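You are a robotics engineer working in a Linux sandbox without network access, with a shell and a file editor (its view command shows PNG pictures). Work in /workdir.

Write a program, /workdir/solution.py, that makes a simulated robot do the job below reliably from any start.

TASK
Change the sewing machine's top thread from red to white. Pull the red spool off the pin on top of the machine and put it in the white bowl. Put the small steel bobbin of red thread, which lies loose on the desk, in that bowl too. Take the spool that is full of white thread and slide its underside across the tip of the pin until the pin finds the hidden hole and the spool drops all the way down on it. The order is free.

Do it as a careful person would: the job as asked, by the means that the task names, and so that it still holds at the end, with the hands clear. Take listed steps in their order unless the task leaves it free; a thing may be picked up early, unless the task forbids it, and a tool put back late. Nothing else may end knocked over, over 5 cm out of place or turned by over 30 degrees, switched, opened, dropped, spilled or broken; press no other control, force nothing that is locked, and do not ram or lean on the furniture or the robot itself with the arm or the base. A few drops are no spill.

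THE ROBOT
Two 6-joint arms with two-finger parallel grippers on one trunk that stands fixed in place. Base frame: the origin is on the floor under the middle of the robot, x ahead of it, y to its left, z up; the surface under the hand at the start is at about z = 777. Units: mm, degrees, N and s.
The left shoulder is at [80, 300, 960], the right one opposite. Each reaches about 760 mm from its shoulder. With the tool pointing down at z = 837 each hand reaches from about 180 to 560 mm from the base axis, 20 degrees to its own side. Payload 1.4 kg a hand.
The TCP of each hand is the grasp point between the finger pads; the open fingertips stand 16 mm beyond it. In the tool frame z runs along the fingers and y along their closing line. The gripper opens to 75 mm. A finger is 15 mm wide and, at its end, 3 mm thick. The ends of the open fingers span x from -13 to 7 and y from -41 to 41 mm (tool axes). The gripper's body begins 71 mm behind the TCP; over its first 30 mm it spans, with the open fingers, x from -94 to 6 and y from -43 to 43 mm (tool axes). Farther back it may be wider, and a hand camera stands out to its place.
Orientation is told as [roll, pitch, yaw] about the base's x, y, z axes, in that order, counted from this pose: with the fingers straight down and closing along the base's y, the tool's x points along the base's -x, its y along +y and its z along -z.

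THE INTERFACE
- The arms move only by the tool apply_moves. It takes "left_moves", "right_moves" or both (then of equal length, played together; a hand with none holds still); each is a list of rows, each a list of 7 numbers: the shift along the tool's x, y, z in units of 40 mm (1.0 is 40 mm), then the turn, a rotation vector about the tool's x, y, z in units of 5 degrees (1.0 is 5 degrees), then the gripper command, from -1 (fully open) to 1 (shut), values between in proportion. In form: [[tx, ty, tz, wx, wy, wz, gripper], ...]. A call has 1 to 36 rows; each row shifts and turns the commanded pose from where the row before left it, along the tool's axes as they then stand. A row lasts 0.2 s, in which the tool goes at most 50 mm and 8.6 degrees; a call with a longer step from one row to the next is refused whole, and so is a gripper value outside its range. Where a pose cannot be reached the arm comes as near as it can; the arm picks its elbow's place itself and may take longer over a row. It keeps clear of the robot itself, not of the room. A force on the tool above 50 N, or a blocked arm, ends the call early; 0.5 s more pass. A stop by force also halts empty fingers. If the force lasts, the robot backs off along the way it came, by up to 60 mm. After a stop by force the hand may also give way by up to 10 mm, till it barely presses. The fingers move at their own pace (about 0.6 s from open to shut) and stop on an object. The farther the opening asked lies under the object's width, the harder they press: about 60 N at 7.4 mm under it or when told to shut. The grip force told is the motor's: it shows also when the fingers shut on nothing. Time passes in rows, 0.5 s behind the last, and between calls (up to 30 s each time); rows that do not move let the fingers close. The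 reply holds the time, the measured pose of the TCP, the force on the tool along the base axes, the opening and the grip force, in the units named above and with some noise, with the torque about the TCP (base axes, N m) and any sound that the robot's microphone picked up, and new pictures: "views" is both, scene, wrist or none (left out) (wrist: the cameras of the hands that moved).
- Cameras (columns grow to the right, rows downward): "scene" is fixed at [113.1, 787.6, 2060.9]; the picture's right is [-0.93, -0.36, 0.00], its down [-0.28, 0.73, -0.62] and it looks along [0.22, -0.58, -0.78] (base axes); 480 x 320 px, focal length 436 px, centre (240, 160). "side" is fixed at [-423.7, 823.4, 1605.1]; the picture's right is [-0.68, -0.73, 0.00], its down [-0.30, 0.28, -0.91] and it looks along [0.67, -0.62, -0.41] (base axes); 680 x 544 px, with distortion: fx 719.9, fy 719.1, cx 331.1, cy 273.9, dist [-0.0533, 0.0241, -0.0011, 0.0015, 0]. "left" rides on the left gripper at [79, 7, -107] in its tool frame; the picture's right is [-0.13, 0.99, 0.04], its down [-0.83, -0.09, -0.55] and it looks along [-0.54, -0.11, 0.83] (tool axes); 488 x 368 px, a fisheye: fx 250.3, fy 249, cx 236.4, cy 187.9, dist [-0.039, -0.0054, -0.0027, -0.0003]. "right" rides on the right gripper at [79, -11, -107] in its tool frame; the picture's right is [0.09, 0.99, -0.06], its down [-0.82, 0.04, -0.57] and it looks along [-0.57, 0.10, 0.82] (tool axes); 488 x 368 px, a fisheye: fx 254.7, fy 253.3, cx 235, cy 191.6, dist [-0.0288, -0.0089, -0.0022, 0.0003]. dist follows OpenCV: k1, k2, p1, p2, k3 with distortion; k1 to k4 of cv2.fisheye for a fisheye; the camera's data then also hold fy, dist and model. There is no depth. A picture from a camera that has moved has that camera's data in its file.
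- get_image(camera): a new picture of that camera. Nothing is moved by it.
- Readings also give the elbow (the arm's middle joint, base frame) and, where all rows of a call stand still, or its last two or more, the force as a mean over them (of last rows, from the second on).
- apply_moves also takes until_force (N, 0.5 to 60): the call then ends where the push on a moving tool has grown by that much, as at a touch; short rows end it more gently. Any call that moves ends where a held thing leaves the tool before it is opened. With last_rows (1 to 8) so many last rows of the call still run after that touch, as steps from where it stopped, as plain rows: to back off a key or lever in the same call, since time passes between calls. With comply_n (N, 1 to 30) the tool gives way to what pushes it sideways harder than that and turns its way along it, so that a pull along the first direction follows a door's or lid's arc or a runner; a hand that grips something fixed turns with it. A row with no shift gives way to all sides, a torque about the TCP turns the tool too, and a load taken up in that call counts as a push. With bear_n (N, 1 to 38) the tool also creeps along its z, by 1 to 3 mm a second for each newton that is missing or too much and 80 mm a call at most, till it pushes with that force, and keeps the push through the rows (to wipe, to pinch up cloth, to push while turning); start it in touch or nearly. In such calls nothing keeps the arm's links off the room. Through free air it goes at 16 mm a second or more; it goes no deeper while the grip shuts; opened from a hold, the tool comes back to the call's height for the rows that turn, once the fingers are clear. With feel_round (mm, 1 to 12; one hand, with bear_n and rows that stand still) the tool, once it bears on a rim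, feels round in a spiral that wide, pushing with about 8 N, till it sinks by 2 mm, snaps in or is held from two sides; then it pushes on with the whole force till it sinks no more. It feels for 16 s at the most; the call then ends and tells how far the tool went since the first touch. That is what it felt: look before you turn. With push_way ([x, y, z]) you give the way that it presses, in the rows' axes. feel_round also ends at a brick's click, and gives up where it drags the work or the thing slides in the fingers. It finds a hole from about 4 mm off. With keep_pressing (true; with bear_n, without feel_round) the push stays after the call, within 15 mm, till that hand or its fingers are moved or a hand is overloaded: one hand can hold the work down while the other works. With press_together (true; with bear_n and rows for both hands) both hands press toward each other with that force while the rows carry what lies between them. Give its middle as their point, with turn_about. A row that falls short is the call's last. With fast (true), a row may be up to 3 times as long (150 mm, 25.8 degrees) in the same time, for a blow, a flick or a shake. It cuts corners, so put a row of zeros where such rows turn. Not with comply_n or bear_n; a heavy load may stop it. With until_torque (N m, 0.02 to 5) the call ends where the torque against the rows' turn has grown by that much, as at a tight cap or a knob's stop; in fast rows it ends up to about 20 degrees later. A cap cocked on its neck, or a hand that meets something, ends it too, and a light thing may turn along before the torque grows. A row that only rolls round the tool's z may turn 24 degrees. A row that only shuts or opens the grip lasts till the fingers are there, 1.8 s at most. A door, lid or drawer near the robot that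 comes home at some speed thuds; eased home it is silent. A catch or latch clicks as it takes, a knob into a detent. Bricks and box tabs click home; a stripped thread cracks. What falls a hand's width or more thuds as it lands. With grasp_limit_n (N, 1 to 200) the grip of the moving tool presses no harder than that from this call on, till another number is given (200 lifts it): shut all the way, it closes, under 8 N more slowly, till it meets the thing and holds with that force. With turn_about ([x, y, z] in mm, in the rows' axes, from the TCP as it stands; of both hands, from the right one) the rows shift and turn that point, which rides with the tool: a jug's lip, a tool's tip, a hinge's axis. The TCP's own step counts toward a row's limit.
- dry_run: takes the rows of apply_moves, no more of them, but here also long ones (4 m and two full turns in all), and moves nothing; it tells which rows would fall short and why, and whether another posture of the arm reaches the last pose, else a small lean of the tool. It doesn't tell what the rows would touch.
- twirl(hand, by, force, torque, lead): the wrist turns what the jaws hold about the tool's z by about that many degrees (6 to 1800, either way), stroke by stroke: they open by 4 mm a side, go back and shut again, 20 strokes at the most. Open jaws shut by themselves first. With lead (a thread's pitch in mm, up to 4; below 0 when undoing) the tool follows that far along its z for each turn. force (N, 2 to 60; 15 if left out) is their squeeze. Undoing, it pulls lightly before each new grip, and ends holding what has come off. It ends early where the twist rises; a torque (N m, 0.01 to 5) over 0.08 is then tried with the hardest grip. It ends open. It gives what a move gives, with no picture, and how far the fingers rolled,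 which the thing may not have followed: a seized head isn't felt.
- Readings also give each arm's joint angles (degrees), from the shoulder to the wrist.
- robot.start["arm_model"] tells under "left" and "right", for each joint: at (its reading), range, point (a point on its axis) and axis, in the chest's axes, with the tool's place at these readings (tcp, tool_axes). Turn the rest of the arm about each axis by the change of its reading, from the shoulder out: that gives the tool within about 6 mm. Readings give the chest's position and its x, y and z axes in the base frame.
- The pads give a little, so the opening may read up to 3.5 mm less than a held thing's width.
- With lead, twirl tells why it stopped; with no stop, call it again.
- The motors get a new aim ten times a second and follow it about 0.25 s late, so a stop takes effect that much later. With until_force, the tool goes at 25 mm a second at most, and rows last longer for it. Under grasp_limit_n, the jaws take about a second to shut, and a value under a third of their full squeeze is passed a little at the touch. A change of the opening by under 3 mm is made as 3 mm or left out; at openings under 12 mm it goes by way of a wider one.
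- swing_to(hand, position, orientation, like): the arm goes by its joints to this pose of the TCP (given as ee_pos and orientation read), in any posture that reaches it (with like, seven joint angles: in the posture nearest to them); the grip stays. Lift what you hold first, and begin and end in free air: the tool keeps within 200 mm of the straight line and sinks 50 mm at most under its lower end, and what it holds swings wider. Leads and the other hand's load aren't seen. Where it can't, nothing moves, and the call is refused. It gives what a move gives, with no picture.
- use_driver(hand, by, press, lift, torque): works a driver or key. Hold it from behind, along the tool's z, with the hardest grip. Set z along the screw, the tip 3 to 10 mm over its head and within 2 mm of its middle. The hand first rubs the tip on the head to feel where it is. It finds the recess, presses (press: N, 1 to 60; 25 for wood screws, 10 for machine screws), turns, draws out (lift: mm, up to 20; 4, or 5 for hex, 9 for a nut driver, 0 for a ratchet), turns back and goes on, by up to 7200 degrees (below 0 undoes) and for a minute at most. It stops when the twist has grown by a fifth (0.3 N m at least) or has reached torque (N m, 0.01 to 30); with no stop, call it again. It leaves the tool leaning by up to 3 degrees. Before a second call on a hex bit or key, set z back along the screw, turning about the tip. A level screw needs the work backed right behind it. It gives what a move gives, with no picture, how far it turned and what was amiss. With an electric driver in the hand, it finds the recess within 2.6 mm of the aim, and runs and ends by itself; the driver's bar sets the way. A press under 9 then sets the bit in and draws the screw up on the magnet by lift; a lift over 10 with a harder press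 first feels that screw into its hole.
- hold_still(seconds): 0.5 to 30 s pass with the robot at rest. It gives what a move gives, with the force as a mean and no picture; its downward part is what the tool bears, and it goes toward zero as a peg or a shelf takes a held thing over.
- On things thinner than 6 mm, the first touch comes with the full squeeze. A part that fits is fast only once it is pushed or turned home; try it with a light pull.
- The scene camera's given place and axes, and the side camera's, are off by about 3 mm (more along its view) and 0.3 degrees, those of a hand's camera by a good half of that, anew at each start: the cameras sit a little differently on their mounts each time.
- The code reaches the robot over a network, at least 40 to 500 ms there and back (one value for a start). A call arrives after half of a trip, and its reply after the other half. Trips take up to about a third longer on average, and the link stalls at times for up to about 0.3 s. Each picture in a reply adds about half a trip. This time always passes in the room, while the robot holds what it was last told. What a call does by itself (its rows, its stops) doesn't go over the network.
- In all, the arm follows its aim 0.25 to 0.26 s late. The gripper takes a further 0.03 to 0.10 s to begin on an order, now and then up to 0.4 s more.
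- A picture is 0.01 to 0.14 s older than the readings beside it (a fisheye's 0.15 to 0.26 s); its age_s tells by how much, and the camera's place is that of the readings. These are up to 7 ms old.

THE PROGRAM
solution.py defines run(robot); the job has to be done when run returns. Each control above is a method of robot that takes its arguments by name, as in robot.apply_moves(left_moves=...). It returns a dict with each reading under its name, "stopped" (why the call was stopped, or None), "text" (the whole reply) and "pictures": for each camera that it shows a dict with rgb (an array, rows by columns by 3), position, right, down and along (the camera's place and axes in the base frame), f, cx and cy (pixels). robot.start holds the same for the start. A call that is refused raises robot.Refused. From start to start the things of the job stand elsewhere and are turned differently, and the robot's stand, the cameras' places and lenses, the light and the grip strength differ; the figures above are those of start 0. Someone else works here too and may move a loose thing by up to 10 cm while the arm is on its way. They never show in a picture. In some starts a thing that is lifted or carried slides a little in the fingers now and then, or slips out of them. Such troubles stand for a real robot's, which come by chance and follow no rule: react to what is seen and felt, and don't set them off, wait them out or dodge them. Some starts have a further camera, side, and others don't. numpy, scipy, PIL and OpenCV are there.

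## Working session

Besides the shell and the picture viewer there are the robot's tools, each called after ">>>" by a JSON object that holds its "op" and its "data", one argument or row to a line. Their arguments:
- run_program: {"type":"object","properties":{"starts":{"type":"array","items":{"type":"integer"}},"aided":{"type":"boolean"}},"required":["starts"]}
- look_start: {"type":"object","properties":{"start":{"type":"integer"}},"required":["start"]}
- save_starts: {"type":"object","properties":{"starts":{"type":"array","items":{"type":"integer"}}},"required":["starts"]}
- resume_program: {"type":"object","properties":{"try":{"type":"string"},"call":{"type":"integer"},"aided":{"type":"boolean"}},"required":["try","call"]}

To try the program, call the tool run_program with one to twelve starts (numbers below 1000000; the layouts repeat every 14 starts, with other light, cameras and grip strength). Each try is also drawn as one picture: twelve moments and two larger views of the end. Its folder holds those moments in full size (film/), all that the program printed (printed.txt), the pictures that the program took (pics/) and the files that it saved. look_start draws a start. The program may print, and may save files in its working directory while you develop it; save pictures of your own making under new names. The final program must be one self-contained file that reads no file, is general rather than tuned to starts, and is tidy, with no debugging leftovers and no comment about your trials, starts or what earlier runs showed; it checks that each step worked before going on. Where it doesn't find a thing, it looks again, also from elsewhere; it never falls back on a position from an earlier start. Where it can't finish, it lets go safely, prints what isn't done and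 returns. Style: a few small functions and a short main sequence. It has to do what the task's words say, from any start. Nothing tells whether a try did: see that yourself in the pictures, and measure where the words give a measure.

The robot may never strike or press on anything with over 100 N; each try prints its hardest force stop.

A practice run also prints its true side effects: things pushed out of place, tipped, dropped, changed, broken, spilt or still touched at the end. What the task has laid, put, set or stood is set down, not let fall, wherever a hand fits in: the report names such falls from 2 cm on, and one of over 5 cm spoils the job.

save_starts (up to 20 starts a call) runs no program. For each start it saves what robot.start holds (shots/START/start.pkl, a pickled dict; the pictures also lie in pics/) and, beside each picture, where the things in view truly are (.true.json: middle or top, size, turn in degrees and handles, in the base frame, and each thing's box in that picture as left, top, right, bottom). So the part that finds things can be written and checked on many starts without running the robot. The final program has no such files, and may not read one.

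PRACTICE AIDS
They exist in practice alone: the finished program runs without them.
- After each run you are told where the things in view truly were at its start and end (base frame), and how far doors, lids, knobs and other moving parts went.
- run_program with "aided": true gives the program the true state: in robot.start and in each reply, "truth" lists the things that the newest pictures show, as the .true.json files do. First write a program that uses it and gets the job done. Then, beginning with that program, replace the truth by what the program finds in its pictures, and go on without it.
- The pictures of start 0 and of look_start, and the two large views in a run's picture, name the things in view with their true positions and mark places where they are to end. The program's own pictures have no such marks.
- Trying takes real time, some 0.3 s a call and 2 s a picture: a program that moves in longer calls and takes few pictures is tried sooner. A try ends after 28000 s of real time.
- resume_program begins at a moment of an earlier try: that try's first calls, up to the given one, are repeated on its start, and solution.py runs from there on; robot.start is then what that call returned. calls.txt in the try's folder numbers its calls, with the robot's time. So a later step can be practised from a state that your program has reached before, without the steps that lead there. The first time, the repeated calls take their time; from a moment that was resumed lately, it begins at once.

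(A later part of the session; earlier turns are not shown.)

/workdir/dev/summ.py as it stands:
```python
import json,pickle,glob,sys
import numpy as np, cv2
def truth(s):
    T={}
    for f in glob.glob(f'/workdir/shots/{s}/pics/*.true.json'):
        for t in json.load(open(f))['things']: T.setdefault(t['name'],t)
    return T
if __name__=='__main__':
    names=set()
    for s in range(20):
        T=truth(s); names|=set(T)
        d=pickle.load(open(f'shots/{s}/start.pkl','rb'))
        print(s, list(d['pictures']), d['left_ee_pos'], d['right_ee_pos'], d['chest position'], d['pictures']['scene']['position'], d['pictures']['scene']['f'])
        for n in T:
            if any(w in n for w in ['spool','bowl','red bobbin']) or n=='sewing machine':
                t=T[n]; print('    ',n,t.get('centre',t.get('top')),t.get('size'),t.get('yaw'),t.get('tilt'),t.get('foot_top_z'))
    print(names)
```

View /workdir/dev/all_scene.png

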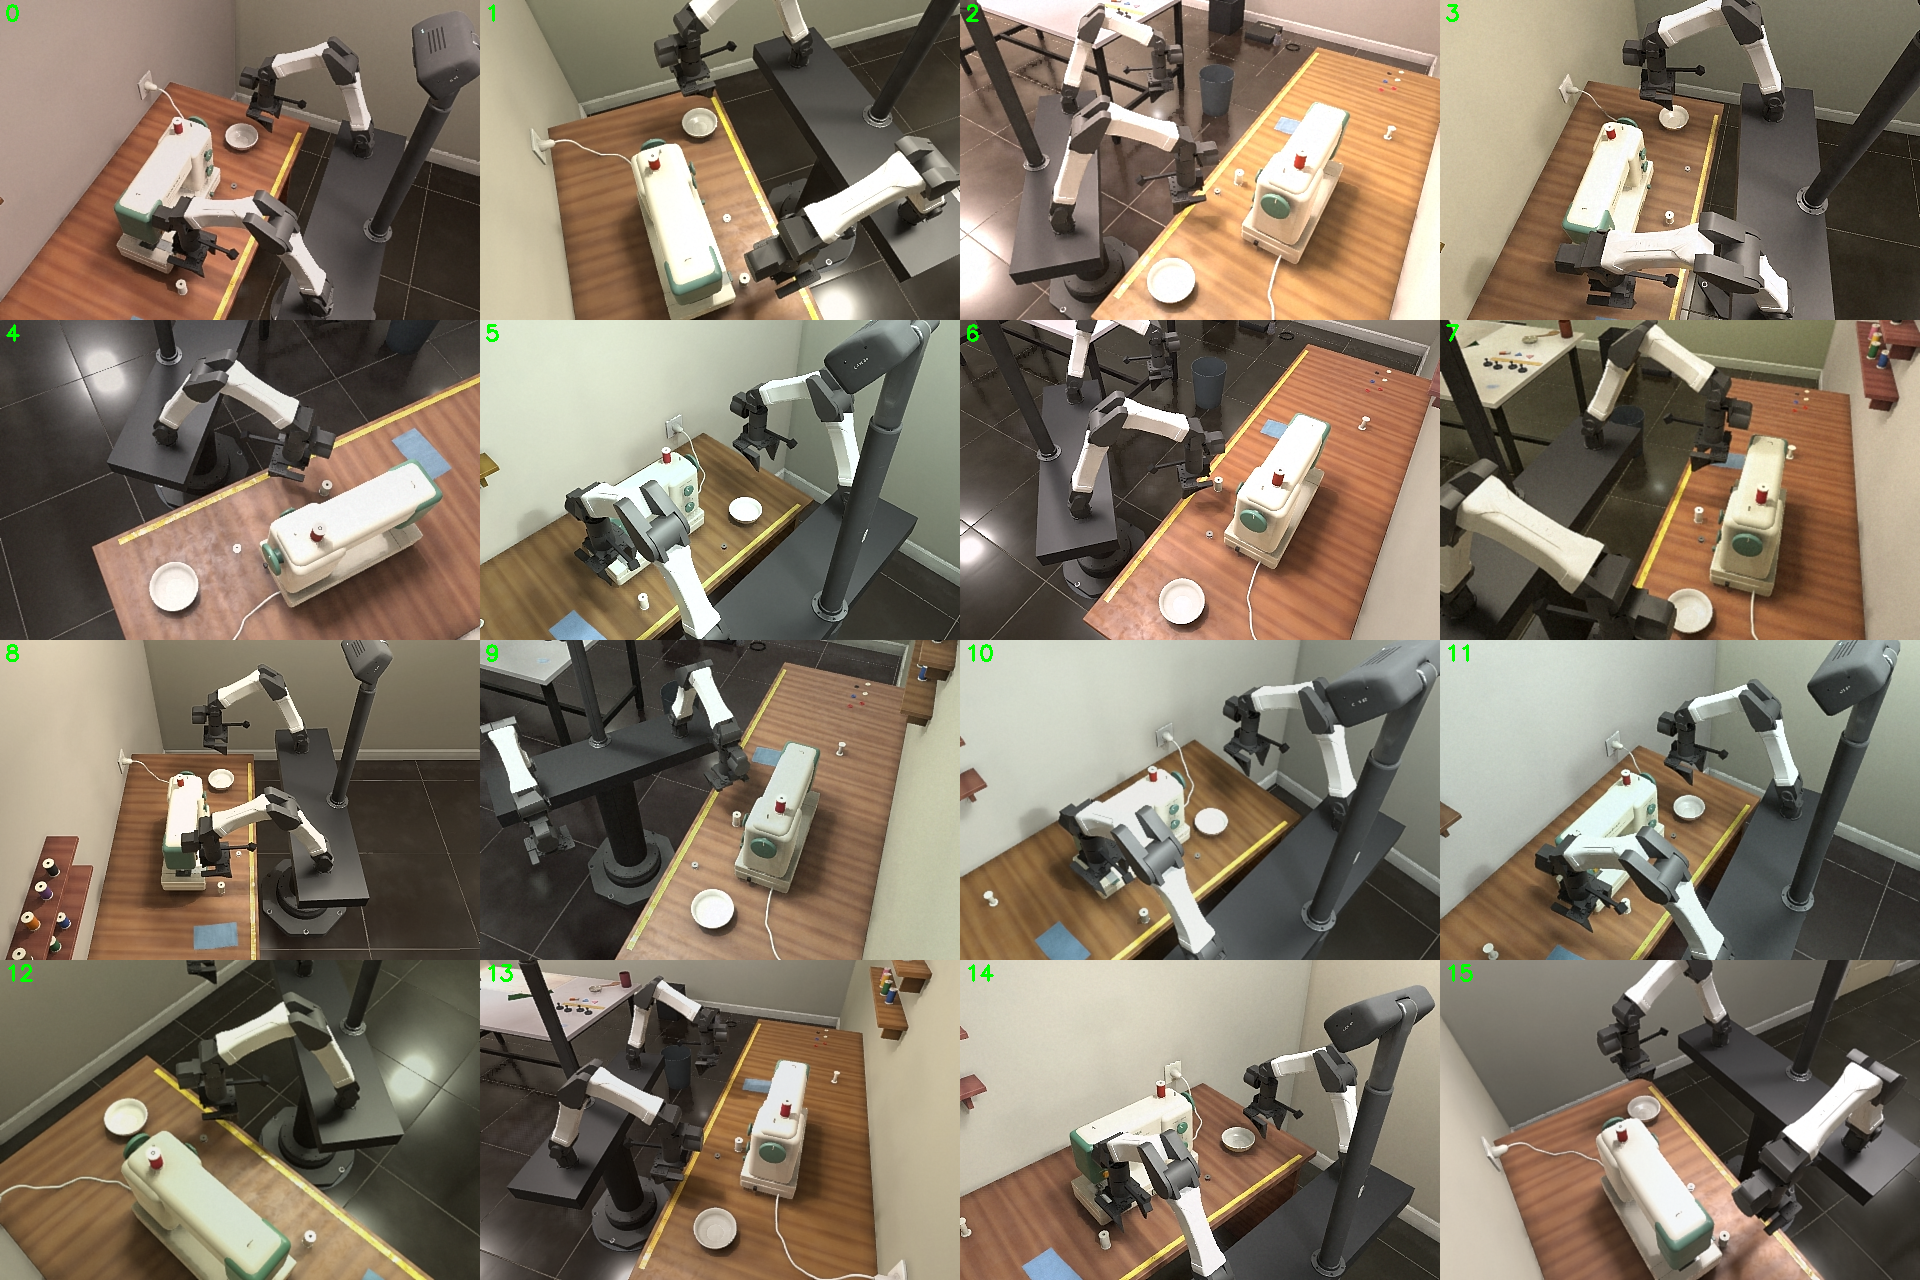

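View /workdir/dev/all_side.png

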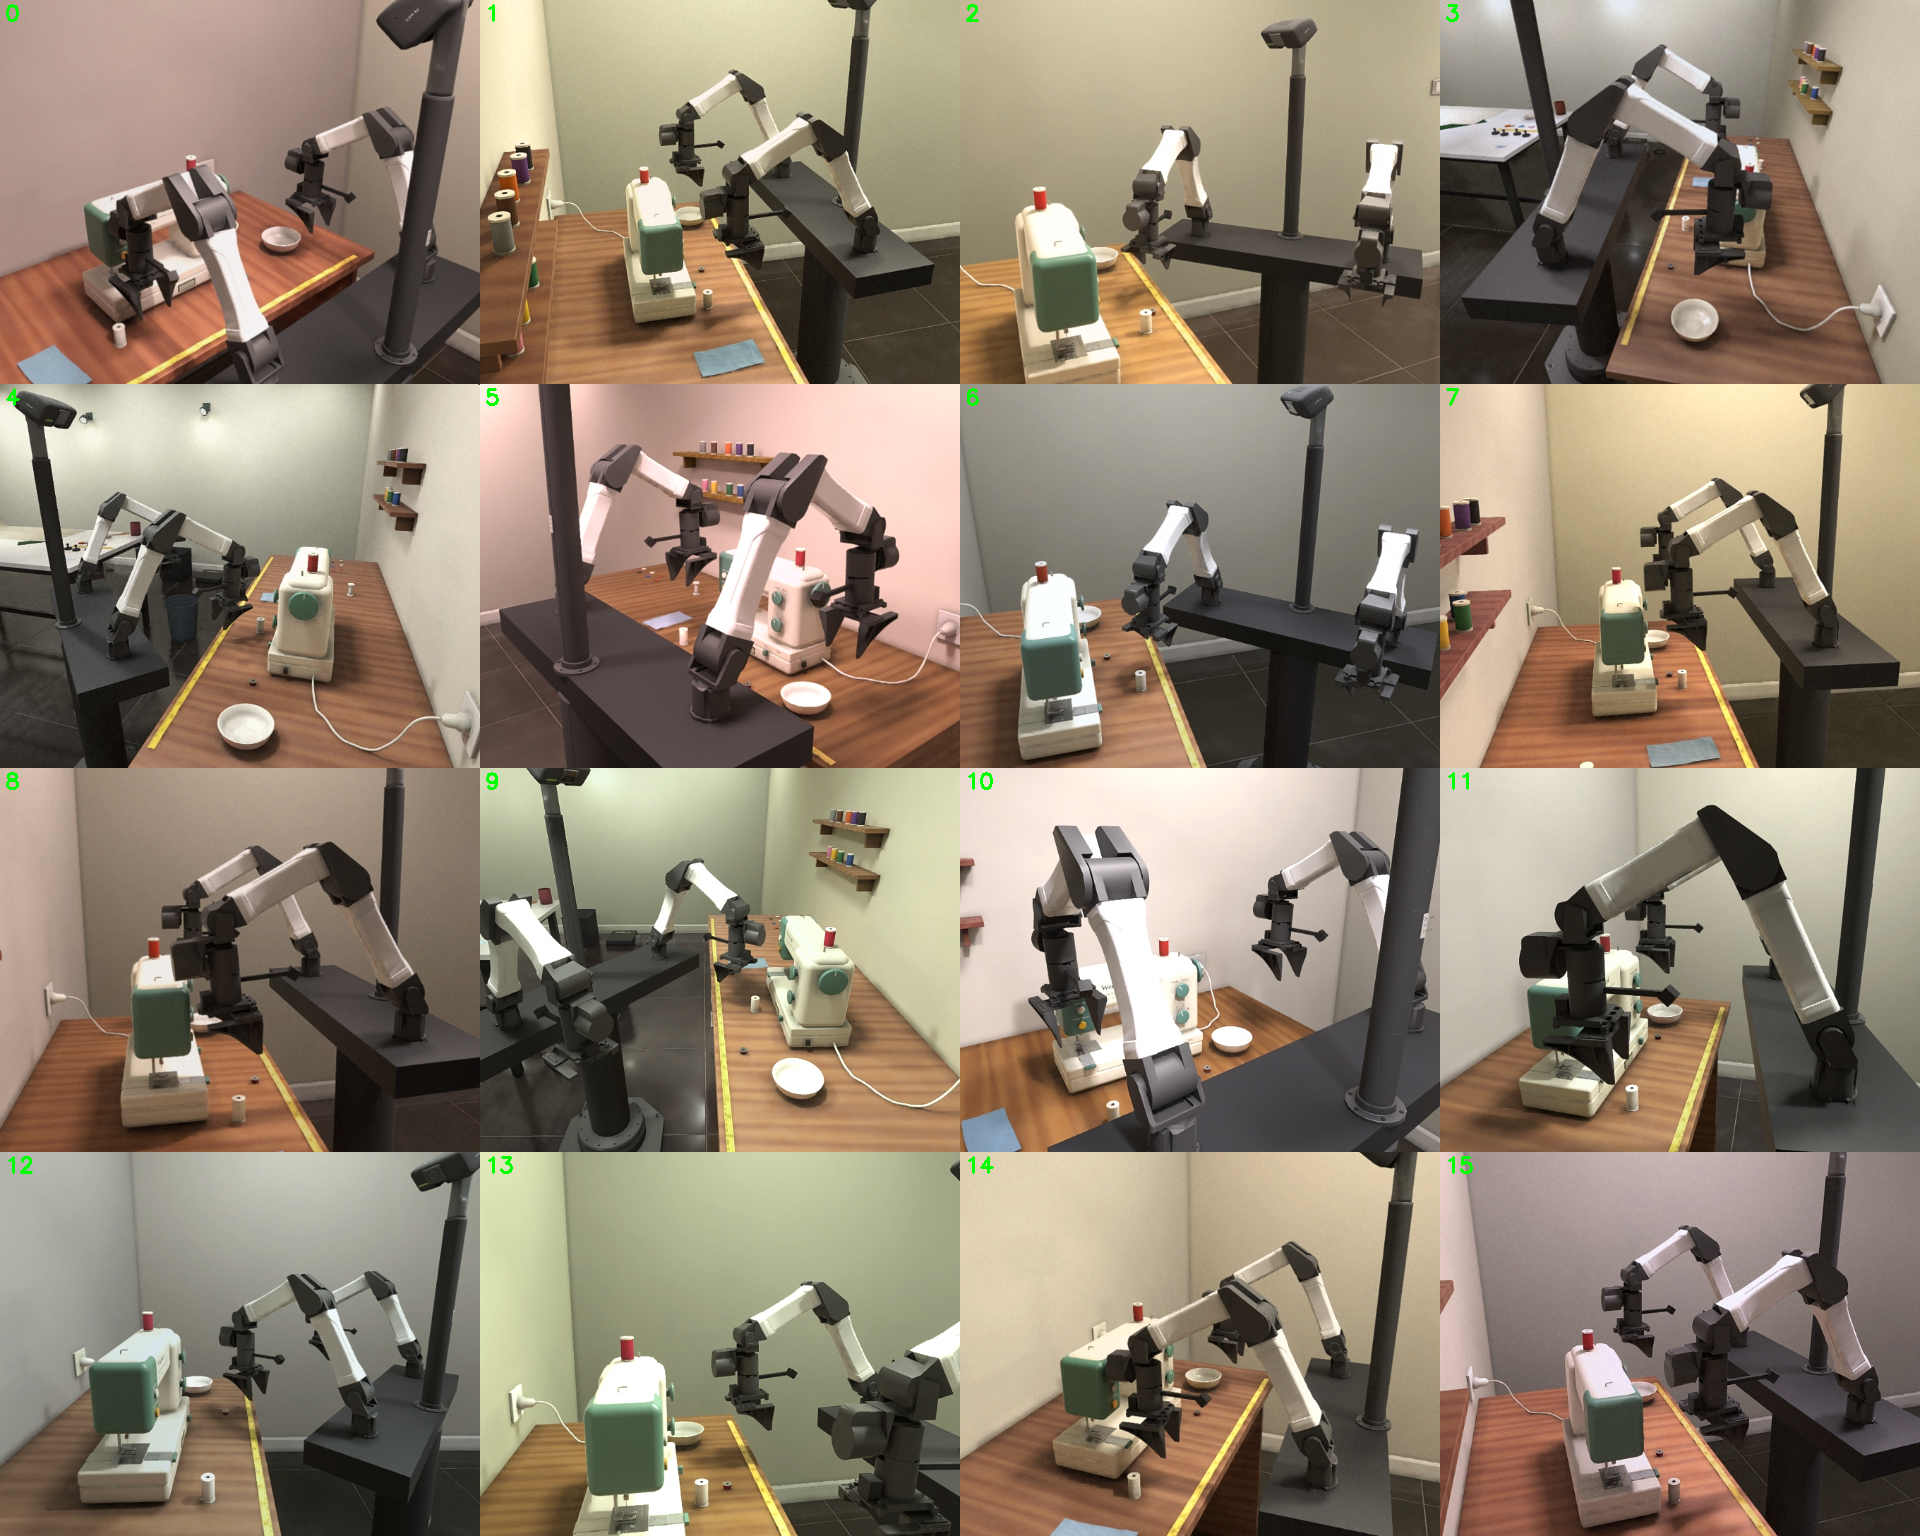

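View /workdir/dev/all_left.png

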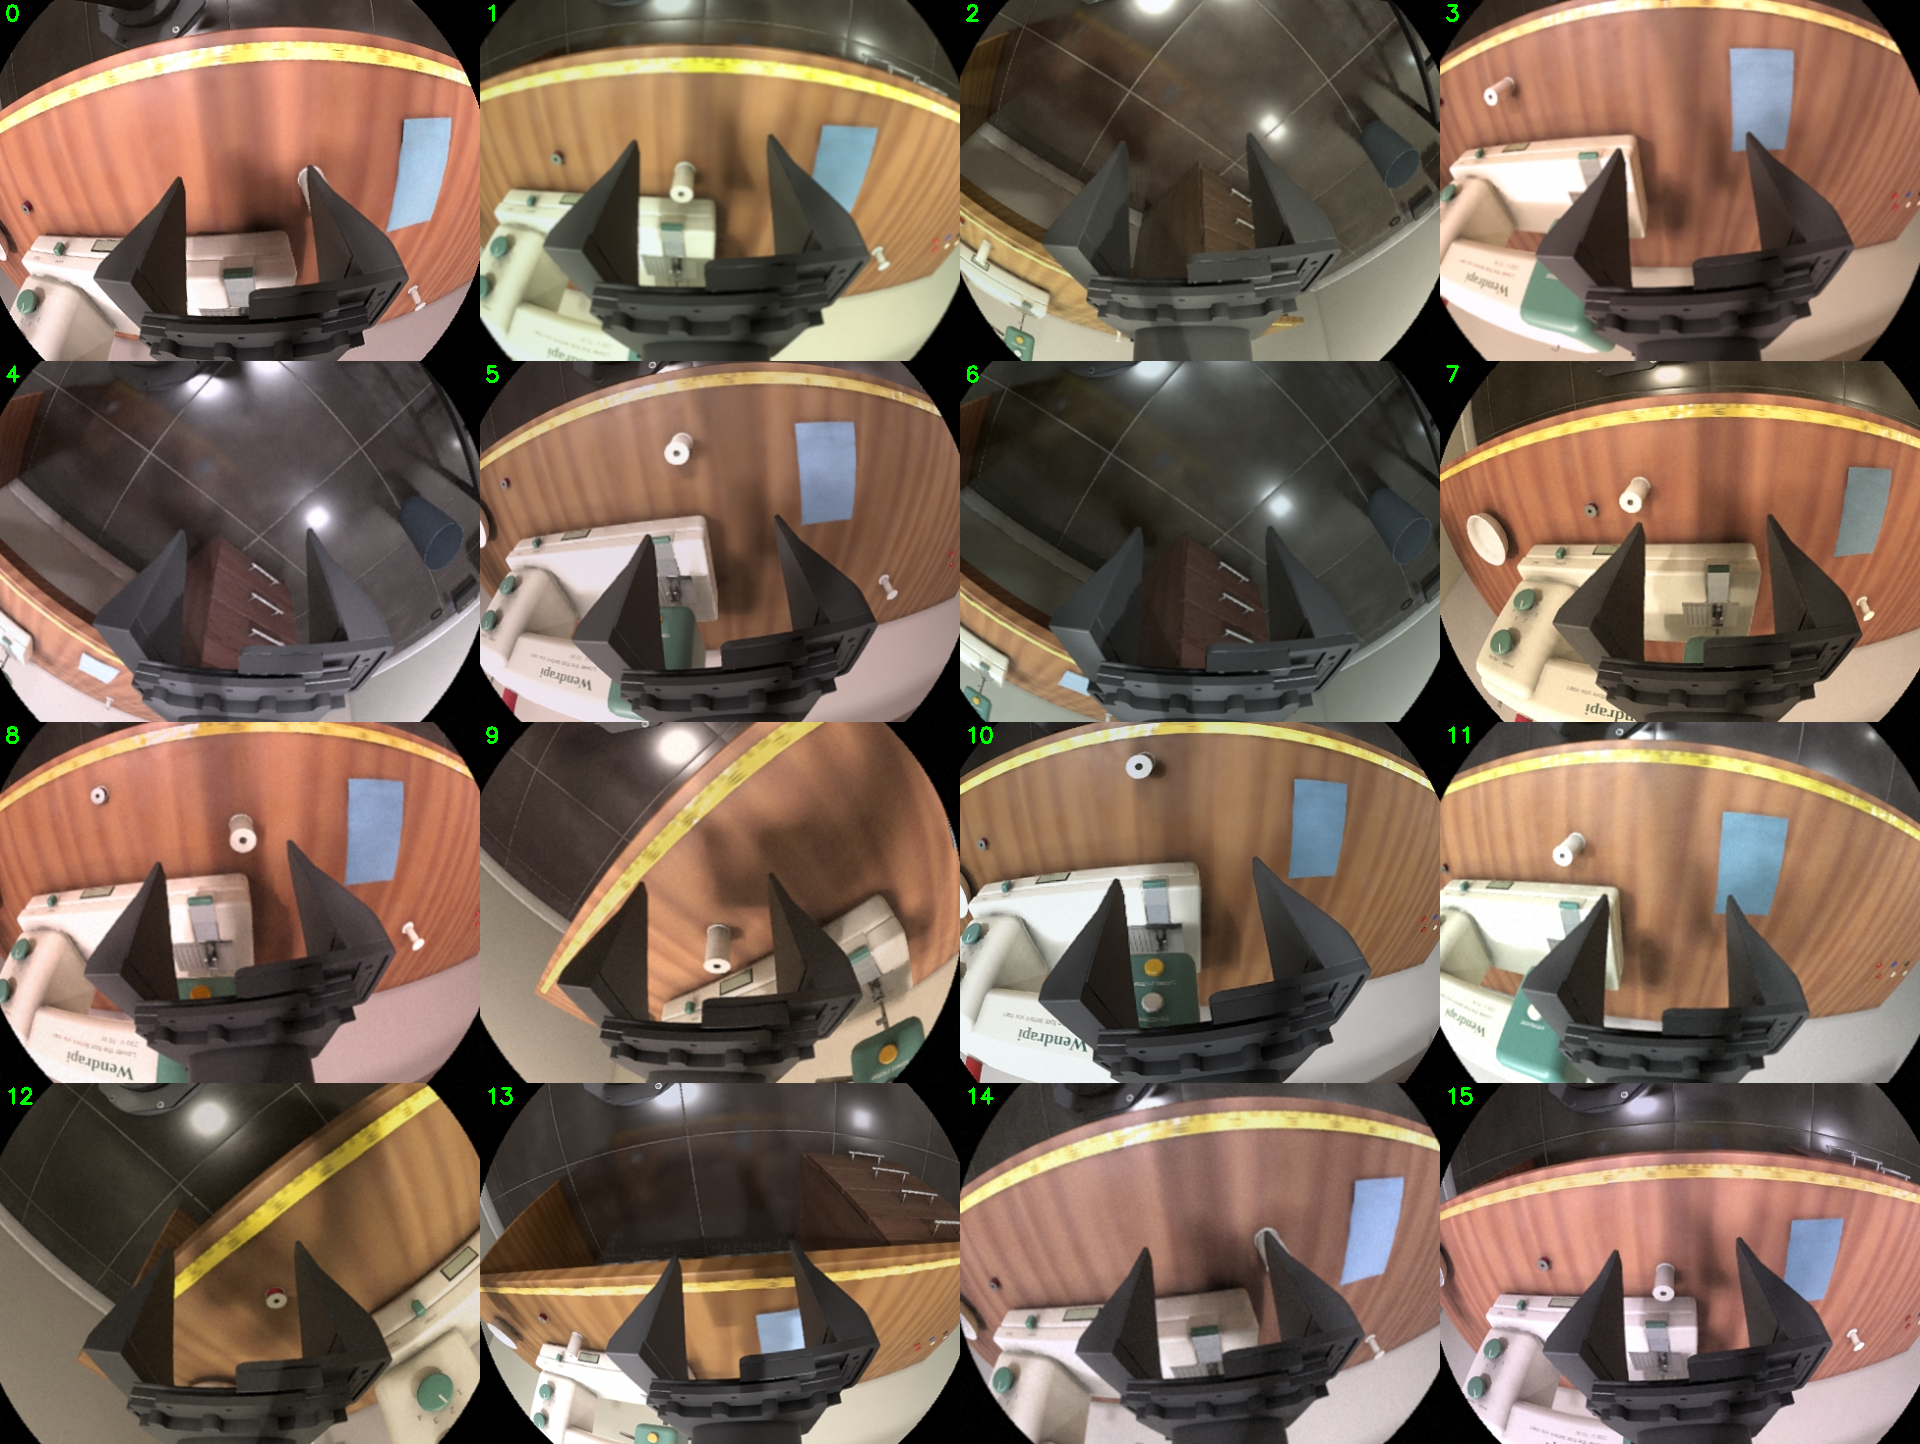

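View /workdir/dev/all_right.png

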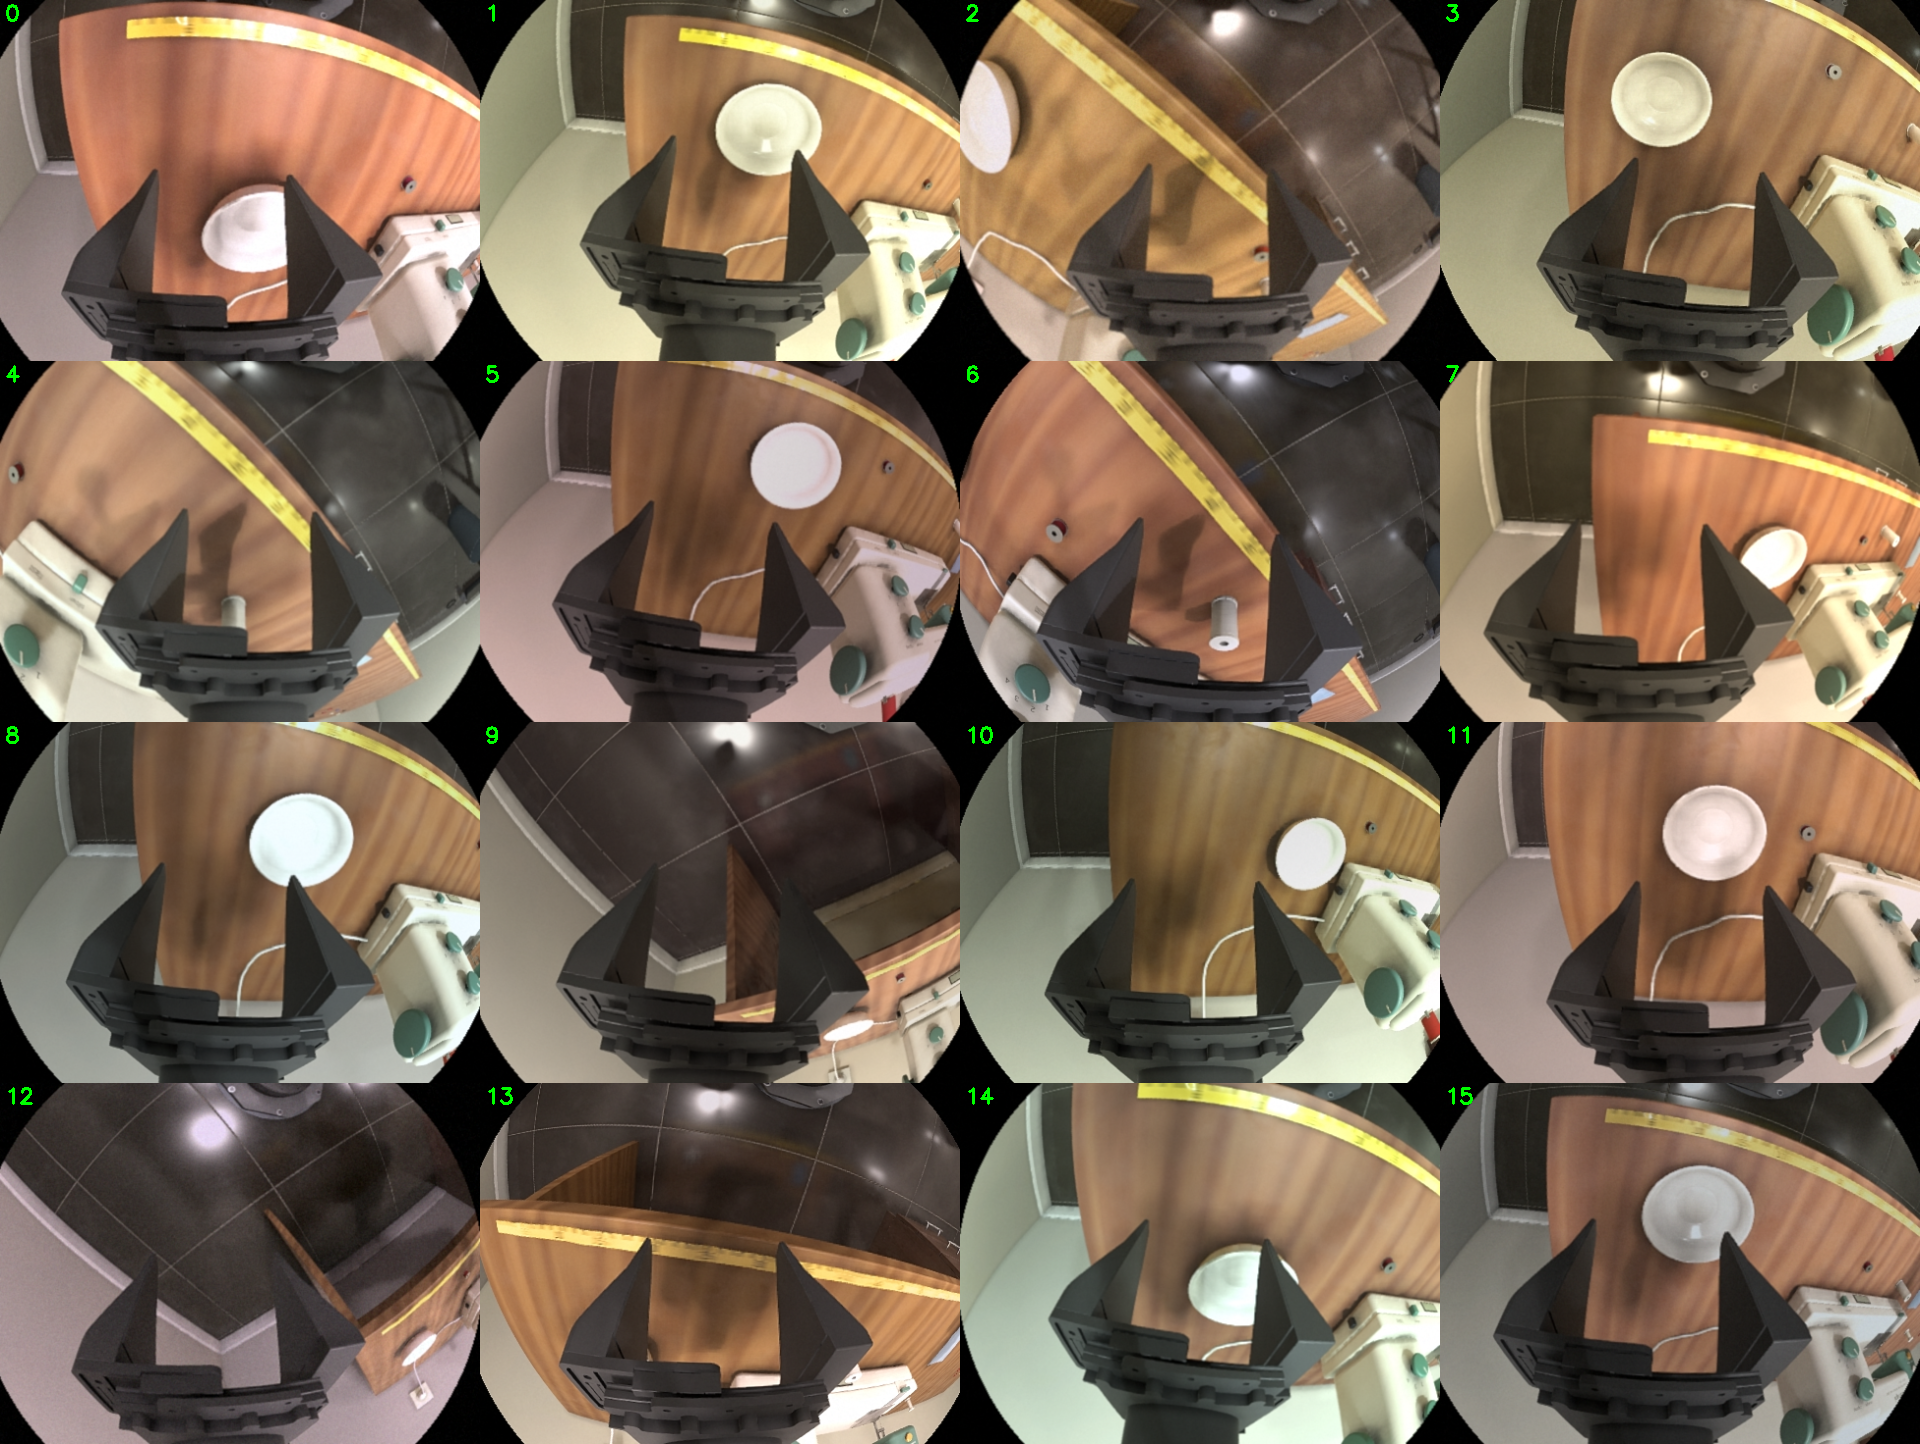

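```bash
cd /workdir; cat > dev/geo.py <<'E'
import json,pickle,glob,sys
import numpy as np, cv2
from scipy.spatial.transform import Rotation as Rot
sys.path.insert(0,'/workdir/dev')
from summ import truth
np.set_printoptions(precision=2,suppress=True,linewidth=200)
DOWN=np.diag([-1.,1,-1])
for s in range(20):
    d=pickle.load(open(f'shots/{s}/start.pkl','rb'))
    for h in ['left','right']:
        R=Rot.from_euler('xyz',d[h+'_orientation'],degrees=True).as_matrix()@DOWN
        p=np.array(d[h+'_ee_pos']); c=d['pictures'][h]
        print(s,h,R.T@(c['position']-p),R.T@c['along'],c['f'],c['rgb'].shape,c.get('model'),end=' | ')
    print()
print()
for s in [0,2,7,9,13]:
    T=truth(s); pin=np.array(T['spool pin']['top']); yaw=np.radians(T['spool pin']['yaw']); desk=T['sewing machine']['foot_top_z'][0]
    sc=(pin[2]-desk)/286
    Rm=Rot.from_euler('z',yaw).as_matrix(); o=np.array([pin[0],pin[1],desk])
    print(s,'scale',sc,'desk/scale',desk/sc)
    for n,t in T.items():
        if 'centre' in t: print('   ',n,Rm.T@(np.array(t['centre'])-o)/sc, np.array(t.get('size',[]))/sc)
    print((np.array(T['soft tape measure']['corners'])-o)@Rm/sc)
E
python3 dev/geo.py
```

```text
0 left [  79.13    7.29 -106.08] [-0.54 -0.11  0.83] 250.3 (368, 488, 3) fisheye | 0 right [  78.51  -10.79 -107.09] [-0.57  0.1   0.82] 254.7 (368, 488, 3) fisheye | 
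1 left [  78.13    8.17 -106.41] [-0.64 -0.02  0.77] 254.9 (368, 488, 3) fisheye | 1 right [  83.24  -11.95 -111.46] [-0.66  0.01  0.75] 246.8 (368, 488, 3) fisheye | 
2 left [  82.53   10.61 -109.41] [-0.65 -0.01  0.76] 244.7 (368, 488, 3) fisheye | 2 right [  83.55  -10.14 -110.85] [-0.55  0.04  0.84] 246.5 (368, 488, 3) fisheye | 
3 left [  76.62   10.12 -106.45] [-0.62 -0.12  0.77] 241.7 (368, 488, 3) fisheye | 3 right [  84.    -7.6 -112. ] [-0.57  0.03  0.82] 254.9 (368, 488, 3) fisheye | 
4 left [  83.01    9.52 -106.53] [-0.56 -0.13  0.82] 251.7 (368, 488, 3) fisheye | 4 right [  82.41   -4.22 -111.32] [-0.63 -0.01  0.78] 253.7 (368, 488, 3) fisheye | 
5 left [  82.09   10.13 -109.25] [-0.58 -0.09  0.81] 258.8 (368, 488, 3) fisheye | 5 right [  80.57   -9.52 -111.99] [-0.62  0.08  0.78] 248.1 (368, 488, 3) fisheye | 
6 left [  84.19    2.23 -110.59] [-0.58 -0.07  0.81] 263.6 (368, 488, 3) fisheye | 6 right [  80.91   -6.92 -108.75] [-0.58  0.08  0.81] 264.9 (368, 488, 3) fisheye | 
7 left [  81.84   10.09 -110.22] [-0.58 -0.12  0.8 ] 252.7 (368, 488, 3) fisheye | 7 right [  79.54   -3.36 -109.55] [-0.54  0.12  0.83] 245.8 (368, 488, 3) fisheye | 
8 left [  77.87   12.11 -107.46] [-0.66 -0.04  0.75] 259.3 (368, 488, 3) fisheye | 8 right [  81.39   -5.37 -107.93] [-0.64  0.12  0.76] 247.4 (368, 488, 3) fisheye | 
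9 left [  82.04   13.61 -107.34] [-0.62 -0.08  0.78] 246.4 (368, 488, 3) fisheye | 9 right [  84.68   -9.15 -108.35] [-0.65  0.07  0.76] 253.1 (368, 488, 3) fisheye | 
10 left [  76.71    2.42 -106.32] [-0.65 -0.02  0.76] 264.0 (368, 488, 3) fisheye | 10 right [  85.81   -3.82 -112.03] [-0.62  0.07  0.78] 247.8 (368, 488, 3) fisheye | 
11 left [  87.27    9.02 -110.88] [-0.61  0.    0.79] 254.4 (368, 488, 3) fisheye | 11 right [  81.    -12.23 -108.47] [-0.57  0.02  0.82] 251.9 (368, 488, 3) fisheye | 
12 left [  78.44    7.32 -107.04] [-0.61 -0.02  0.79] 244.5 (368, 488, 3) fisheye | 12 right [  79.47   -8.45 -106.25] [-0.58  0.11  0.8 ] 234.6 (368, 488, 3) fisheye | 
13 left [  87.29   11.57 -111.38] [-0.57 -0.12  0.81] 242.3 (368, 488, 3) fisheye | 13 right [  82.54   -9.15 -107.9 ] [-0.62  0.1   0.78] 255.9 (368, 488, 3) fisheye | 
14 left [  84.94    5.92 -108.72] [-0.61 -0.03  0.8 ] 236.6 (368, 488, 3) fisheye | 14 right [  82.48   -3.88 -111.01] [-0.65  0.08  0.76] 241.8 (368, 488, 3) fisheye | 
15 left [  83.81    6.9  -109.84] [-0.6 -0.   0.8] 247.7 (368, 488, 3) fisheye | 15 right [  78.03   -5.32 -108.83] [-0.62  0.12  0.77] 255.1 (368, 488, 3) fisheye | 
16 left [  82.18    8.41 -106.98] [-0.63 -0.1   0.77] 243.5 (368, 488, 3) fisheye | 16 right [  80.44  -10.64 -109.76] [-0.64  0.07  0.77] 262.3 (368, 488, 3) fisheye | 
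17 left [  81.31    7.65 -108.81] [-0.6   0.01  0.8 ] 267.1 (368, 488, 3) fisheye | 17 right [  86.76   -6.27 -110.95] [-0.63  0.01  0.78] 256.7 (368, 488, 3) fisheye | 
18 left [  79.07    7.88 -109.18] [-0.66 -0.01  0.75] 261.0 (368, 488, 3) fisheye | 18 right [  84.93   -7.58 -110.25] [-0.63  0.04  0.78] 248.1 (368, 488, 3) fisheye | 
19 left [  83.33   13.07 -109.37] [-0.68 -0.    0.74] 247.5 (368, 488, 3) fisheye | 19 right [  81.35   -6.32 -111.71] [-0.63  0.01  0.77] 264.6 (368, 488, 3) fisheye | 

0 scale 1.034965034965035 desk/scale 750.75
    red thread spool [  0.     0.   311.12] [27.05 27.05 50.24]
    button bowl [ -89.42 -263.19   21.26] [120.78 117.88  41.55]
    red bobbin [-145.68  -64.06    5.8 ] [20.29 20.29 11.59]
    white thread spool [-154.78  334.91   25.12] [27.05 27.05 50.24]
    bobbin cover [-79.53 256.33  73.43] []
    soft tape measure [-281.36  360.46    0.97] []
    start button [-70.9  258.56 171.02] []
    reverse button [-70.9  258.56 210.64] []
    needle bar [ -7.94 254.96 139.14] []
    presser foot [  5.55 256.4  106.28] []
    presser foot lever [  9.14 181.11 173.92] []
    blue test strip [-142.9   492.91    0.97] []
    sewing machine [-11.01 121.43 168.12] [381.66 171.02 336.24]
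    speed slider [-102.2    19.63   45.41] []
    sewing machine power switch [-42.79 -75.94  29.95] []
[[-279.62 1113.66    0.97]
 [-296.04 1113.09    0.97]
 [-284.03 -393.74    0.97]
 [-267.61 -393.17    0.97]]
2 scale 1.06993006993007 desk/scale 755.18954248366
    red thread spool [  0.     0.   311.24] [27.1  27.1  50.47]
    button bowl [-174.48 -293.44   20.56] [120.57 117.76  42.06]
    red bobbin [-239.9    45.6     5.61] [20.56 20.56 11.22]
    white thread spool [-202.89  120.94   25.24] [27.1  27.1  50.47]
    speed slider [-102.44   19.17   45.8 ] []
    stitch length dial [-87.24  -7.93 135.52] []
    stitch pattern dial [-87.24  -7.93 213.1 ] []
    hand wheel [ -9.91 -89.22 228.99] []
    sewing machine [-11.9  120.28 168.24] [381.33 171.04 336.47]Traceback (most recent call last):
  File "/workdir/dev/geo.py", line 23, in <module>
    print((np.array(T['soft tape measure']['corners'])-o)@Rm/sc)
                    ~^^^^^^^^^^^^^^^^^^^^^
KeyError: 'soft tape measure'
```

```bash
cd /workdir; cat > solution.py <<'E'
import numpy as np, pickle, os, sys
from scipy.spatial.transform import Rotation as Rot
np.set_printoptions(precision=2,suppress=True,linewidth=200)
DOWN=np.diag([-1.,1,-1])
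def run(robot):
    print(os.getcwd(), os.path.exists('/workdir/dev/summ.py'))
    r=robot.start
    print(r.keys())
    def show(r,tag):
        print(tag,r['clock'],r['right_ee_pos'],r['right_orientation'],r['right_ft_force'],r['right_finger_gap'],r['stopped'])
    z=[0,0,0,0,0,0,-1]
    for i in range(3):
        r=robot.apply_moves(right_moves=[z]); show(r,'zero')
    print(r['text'])
    r=robot.apply_moves(right_moves=[[0,0,-1,0,0,0,-1]]*2); show(r,'up80')
    for i in range(2):
        r=robot.apply_moves(right_moves=[z]); show(r,'zero')
    for i in range(8):
        r=robot.apply_moves(right_moves=[[0,0,-1/40,0,0,0,-1]]); show(r,'up1')
    for i in range(12):
        r=robot.apply_moves(right_moves=[[0,0,2/40,0,0,0,-1]]); show(r,'dn2')
    for i in range(8):
        r=robot.apply_moves(right_moves=[[0,1/40,0,0,0,0,-1]]); show(r,'y1')
    for i in range(10):
        r=robot.apply_moves(right_moves=[[0,-1/40,0,0,0,0,-1]]); show(r,'y-1')
    for i in range(8):
        r=robot.apply_moves(right_moves=[[1/40,0,0,0,0,0,-1]]); show(r,'x1')
    for i in range(10):
        r=robot.apply_moves(right_moves=[[-1/40,0,0,0,0,0,-1]]); show(r,'x-1')
    r=robot.hold_still(seconds=2); show(r,'hold')
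    print(r['text'])
    d=robot.dry_run(right_moves=[[-10,0,0,0,0,0,-1]]); print(d)
    r=robot.get_image(camera='right'); print(r.keys()); print(r['text']); print(r.get('truth'))
    r=robot.apply_moves(right_moves=[[0,0,0,0,0,0,1]],views='both'); show(r,'shut'); print(r['text']); print(r['pictures'].keys())
E
```

```text
(no output)
```

>>> {"op": "run_program", "data": {
  "starts": [0],
  "aided": true
}}

```text
start 0: the program ran to its end; ended at 66 s after 66 calls; force stops 0; side effects: none; picture: runs/002_start0/film.png
truly, at the start (base frame, mm): red thread spool middle [607.0, 18.0, 1099.0], turned -2.0 degrees; button bowl middle [505.0, -251.0, 799.0], turned -78.0 degrees; red bobbin middle [454.0, -43.0, 783.0], turned 15.0 degrees; white thread spool middle [459.0, 370.0, 803.0], turned 83.0 degrees; spool pin top [607.0, 18.0, 1073.0], turned -2.0 degrees; bobbin cover middle [534.0, 286.0, 853.0], slid to 0.0 (shut 0.0, open 33.0); soft tape measure middle [329.0, 401.0, 778.0], its own corners [[316.0, -379.0, 778.0], [358.0, 1180.0, 778.0], [341.0, 1180.0, 778.0], [299.0, -379.0, 778.0]], 100% lying open; start button middle [543.0, 288.0, 954.0], slid to -0.0 (shut 0.0, open 3.0); reverse button middle [543.0, 288.0, 995.0], slid to -0.0 (shut 0.0, open 3.0); needle bar middle [608.0, 282.0, 921.0], slid to 0.1 (shut 0.0, open 29.0); presser foot middle [622.0, 283.0, 887.0], slid to 8.3 (shut 0.0, open 8.0); presser foot lever middle [623.0, 205.0, 957.0], turned to 38.0 degrees (shut 0.0, open 38.0); blue test strip middle [477.0, 533.0, 778.0], its own corners [[396.0, 480.0, 778.0], [562.0, 491.0, 778.0], [558.0, 584.0, 778.0], [392.0, 573.0, 778.0]], 100% lying open; sewing machine middle [600.0, 144.0, 951.0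], turned -92.0 degrees; speed slider middle [502.0, 42.0, 824.0], slid to 0.0 (shut 0.0, open 42.0); sewing machine power switch middle [560.0, -59.0, 808.0], slid to 0.0 (shut 0.0, open 10.0)
truly, at the end (base frame, mm): red thread spool middle [607.0, 18.0, 1099.0], turned -2.0 degrees; button bowl middle [505.0, -251.0, 799.0], turned -78.0 degrees; red bobbin middle [454.0, -43.0, 783.0], turned 15.0 degrees; white thread spool middle [459.0, 370.0, 803.0], turned 83.0 degrees; spool pin top [607.0, 18.0, 1073.0], turned -2.0 degrees; bobbin cover middle [534.0, 286.0, 853.0], slid to 0.0 (shut 0.0, open 33.0); soft tape measure middle [329.0, 401.0, 778.0], its own corners [[316.0, -379.0, 778.0], [358.0, 1180.0, 778.0], [341.0, 1180.0, 778.0], [299.0, -379.0, 778.0]], 100% lying open; start button middle [543.0, 288.0, 954.0], slid to -0.0 (shut 0.0, open 3.0); reverse button middle [543.0, 288.0, 995.0], slid to -0.0 (shut 0.0, open 3.0); needle bar middle [608.0, 282.0, 921.0], slid to 0.1 (shut 0.0, open 29.0); presser foot middle [622.0, 283.0, 887.0], slid to 8.3 (shut 0.0, open 8.0); presser foot lever middle [623.0, 205.0, 957.0], turned to 38.0 degrees (shut 0.0, open 38.0); blue test strip middle [477.0, 533.0, 778.0], its own corners [[396.0, 480.0, 778.0], [562.0, 491.0, 778.0], [558.0, 584.0, 778.0], [392.0, 573.0, 778.0]], 100% lying open; sewing machine middle [600.0, 144.0, 951.0], turned -92.0 degrees; speed slider middle [502.0, 42.0, 824.0], slid to 0.0 (shut 0.0, open 42.0); hand wheel middle [595.0, -73.0, 1014.0], turned to 0.0 degrees (shut 0.0, open 360.0)
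truly, parts that move: bobbin cover slides from 0 (shut) to 33 (open) mm: 0 at the start, 0 to 0 on the way, 0 at the end; start button slides from 0 (shut) to 3 (open) mm: -0 at the start, -0 to -0 on the way, -0 at the end; reverse button slides from 0 (shut) to 3 (open) mm: -0 at the start, -0 to -0 on the way, -0 at the end; needle bar slides from 0 (shut) to 29 (open) mm: 0.1 at the start, 0.1 to 0.1 on the way, 0.1 at the end; presser foot slides from 0 (shut) to 8 (open) mm: 8.3 at the start, 8.3 to 8.3 on the way, 8.3 at the end; presser foot lever turns from 0 (shut) to 38 (open) degrees: 38 at the start, 38 to 38 on the way, 38 at the end; speed slider slides from 0 (shut) to 42 (open) mm: 0 at the start, 0 to 0 on the way, 0 at the end; sewing machine power switch slides from 0 (shut) to 10 (open) mm: 0 at the start, 0 to 0 on the way, 0 at the end
 {'name': 'start button', 'centre': [543.0, 288.0, 954.0], 'moves': 'slides', 'axis': [1.0, -0.03, 0.0], 'now': -0.0, 'shut_open': [0.0, 3.0]}, {'name': 'reverse button', 'centre': [543.0, 288.0, 995.0], 'moves': 'slides', 'axis': [1.0, -0.03, 0.0], 'now': -0.0, 'shut_open': [0.0, 3.0]}, {'name': 'needle bar', 'centre': [608.0, 282.0, 921.0], 'moves': 'slides', 'axis': [0.0, 0.0, -1.0], 'now': 0.1, 'shut_open': [0.0, 29.0]}, {'name': 'presser foot', 'centre': [622.0, 283.0, 887.0], 'moves': 'slides', 'axis': [0.0, 0.0, 1.0], 'now': 8.3, 'shut_open': [0.0, 8.0]}, {'name': 'presser foot lever', 'centre': [623.0, 205.0, 957.0], 'moves': 'turns', 'axis': [-1.0, 0.03, 0.0], 'pivot': [624.0, 239.0, 964.0], 'now': 38.0, 'shut_open': [0.0, 38.0]}, {'name': 'blue test strip', 'centre': [477.0, 533.0, 778.0], 'corners': [[558.0, 584.0, 778.0], [392.0, 573.0, 778.0], [396.0, 480.0, 778.0], [562.0, 491.0, 778.0]], 'top_z': 778.0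, 'own_corners': [[396.0, 480.0, 778.0], [562.0, 491.0, 778.0], [558.0, 584.0, 778.0], [392.0, 573.0, 778.0]], 'lies_open': 1.0}, {'name': 'sewing machine', 'centre': [600.0, 144.0, 951.0], 'size': [395.0, 177.0, 348.0], 'yaw': -92.0, 'tilt': 0, 'foot_top_z': [777.0, 1125.0]}, {'name': 'speed slider', 'centre': [502.0, 42.0, 824.0], 'moves': 'slides', 'axis': [-0.03, -1.0, 0.0], 'now': 0.0, 'shut_open': [0.0, 42.0]}, {'name': 'hand wheel', 'centre': [595.0, -73.0, 1014.0], 'handles': [[594.0, -77.0, 1014.0]], 'moves': 'turns', 'axis': [-0.03, -1.0, 0.0], 'pivot': [595.0, -64.0, 1014.0], 'now': 0.0, 'shut_open': [0.0, 360.0]}]
shut 65.9 [396.8, -301.6, 949.5] [-0.4, 0.4, 0.4] [-0.5, -0.2, 0.6] 0.0 None
clock: 65.9
left_ee_pos: [398.7, 303.0, 884.9]
left_orientation: [0.3, -0.4, 0.1]
left_ft_force: [0.1, -0.3, -0.3]
left_mean force: [-0.19, 0.07, -0.01]
left_wrist_torque: [0.01, -0.03, 0.01]
left_finger_gap: 75.1
left_finger_force: 0.2
left_joint angles: [-0.3, 26.7, 0.0, 93.2, 59.7, 90.3, -0.2]
left_elbow: [199.0, 301.1, 1195.8]
right_ee_pos: [396.8, -301.6, 949.5]
right_orientation: [-0.4, 0.4, 0.4]
right_ft_force: [-0.5, -0.2, 0.6]
right_mean force: [-1.47, 0.29, -0.22]
right_wrist_torque: [0.04, 0.05, -0.03]
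right_finger_gap: 0.0
right_finger_force: 46.7
right_joint angles: [0.0, 24.7, 0.0, 81.3, 74.3, 90.4, -0.4]
right_elbow: [190.0, -299.9, 1200.1]
right joints allow a turn about the tool's z of: [120.0, -120.0]
chest position: [-0.1, -0.0, 960.1]
chest axes: [[1.0, 0.0, 0.0], [0.0, 1.0, 0.0], [0.0, 0.0, 1.0]]
dict_keys(['scene', 'right'])
```

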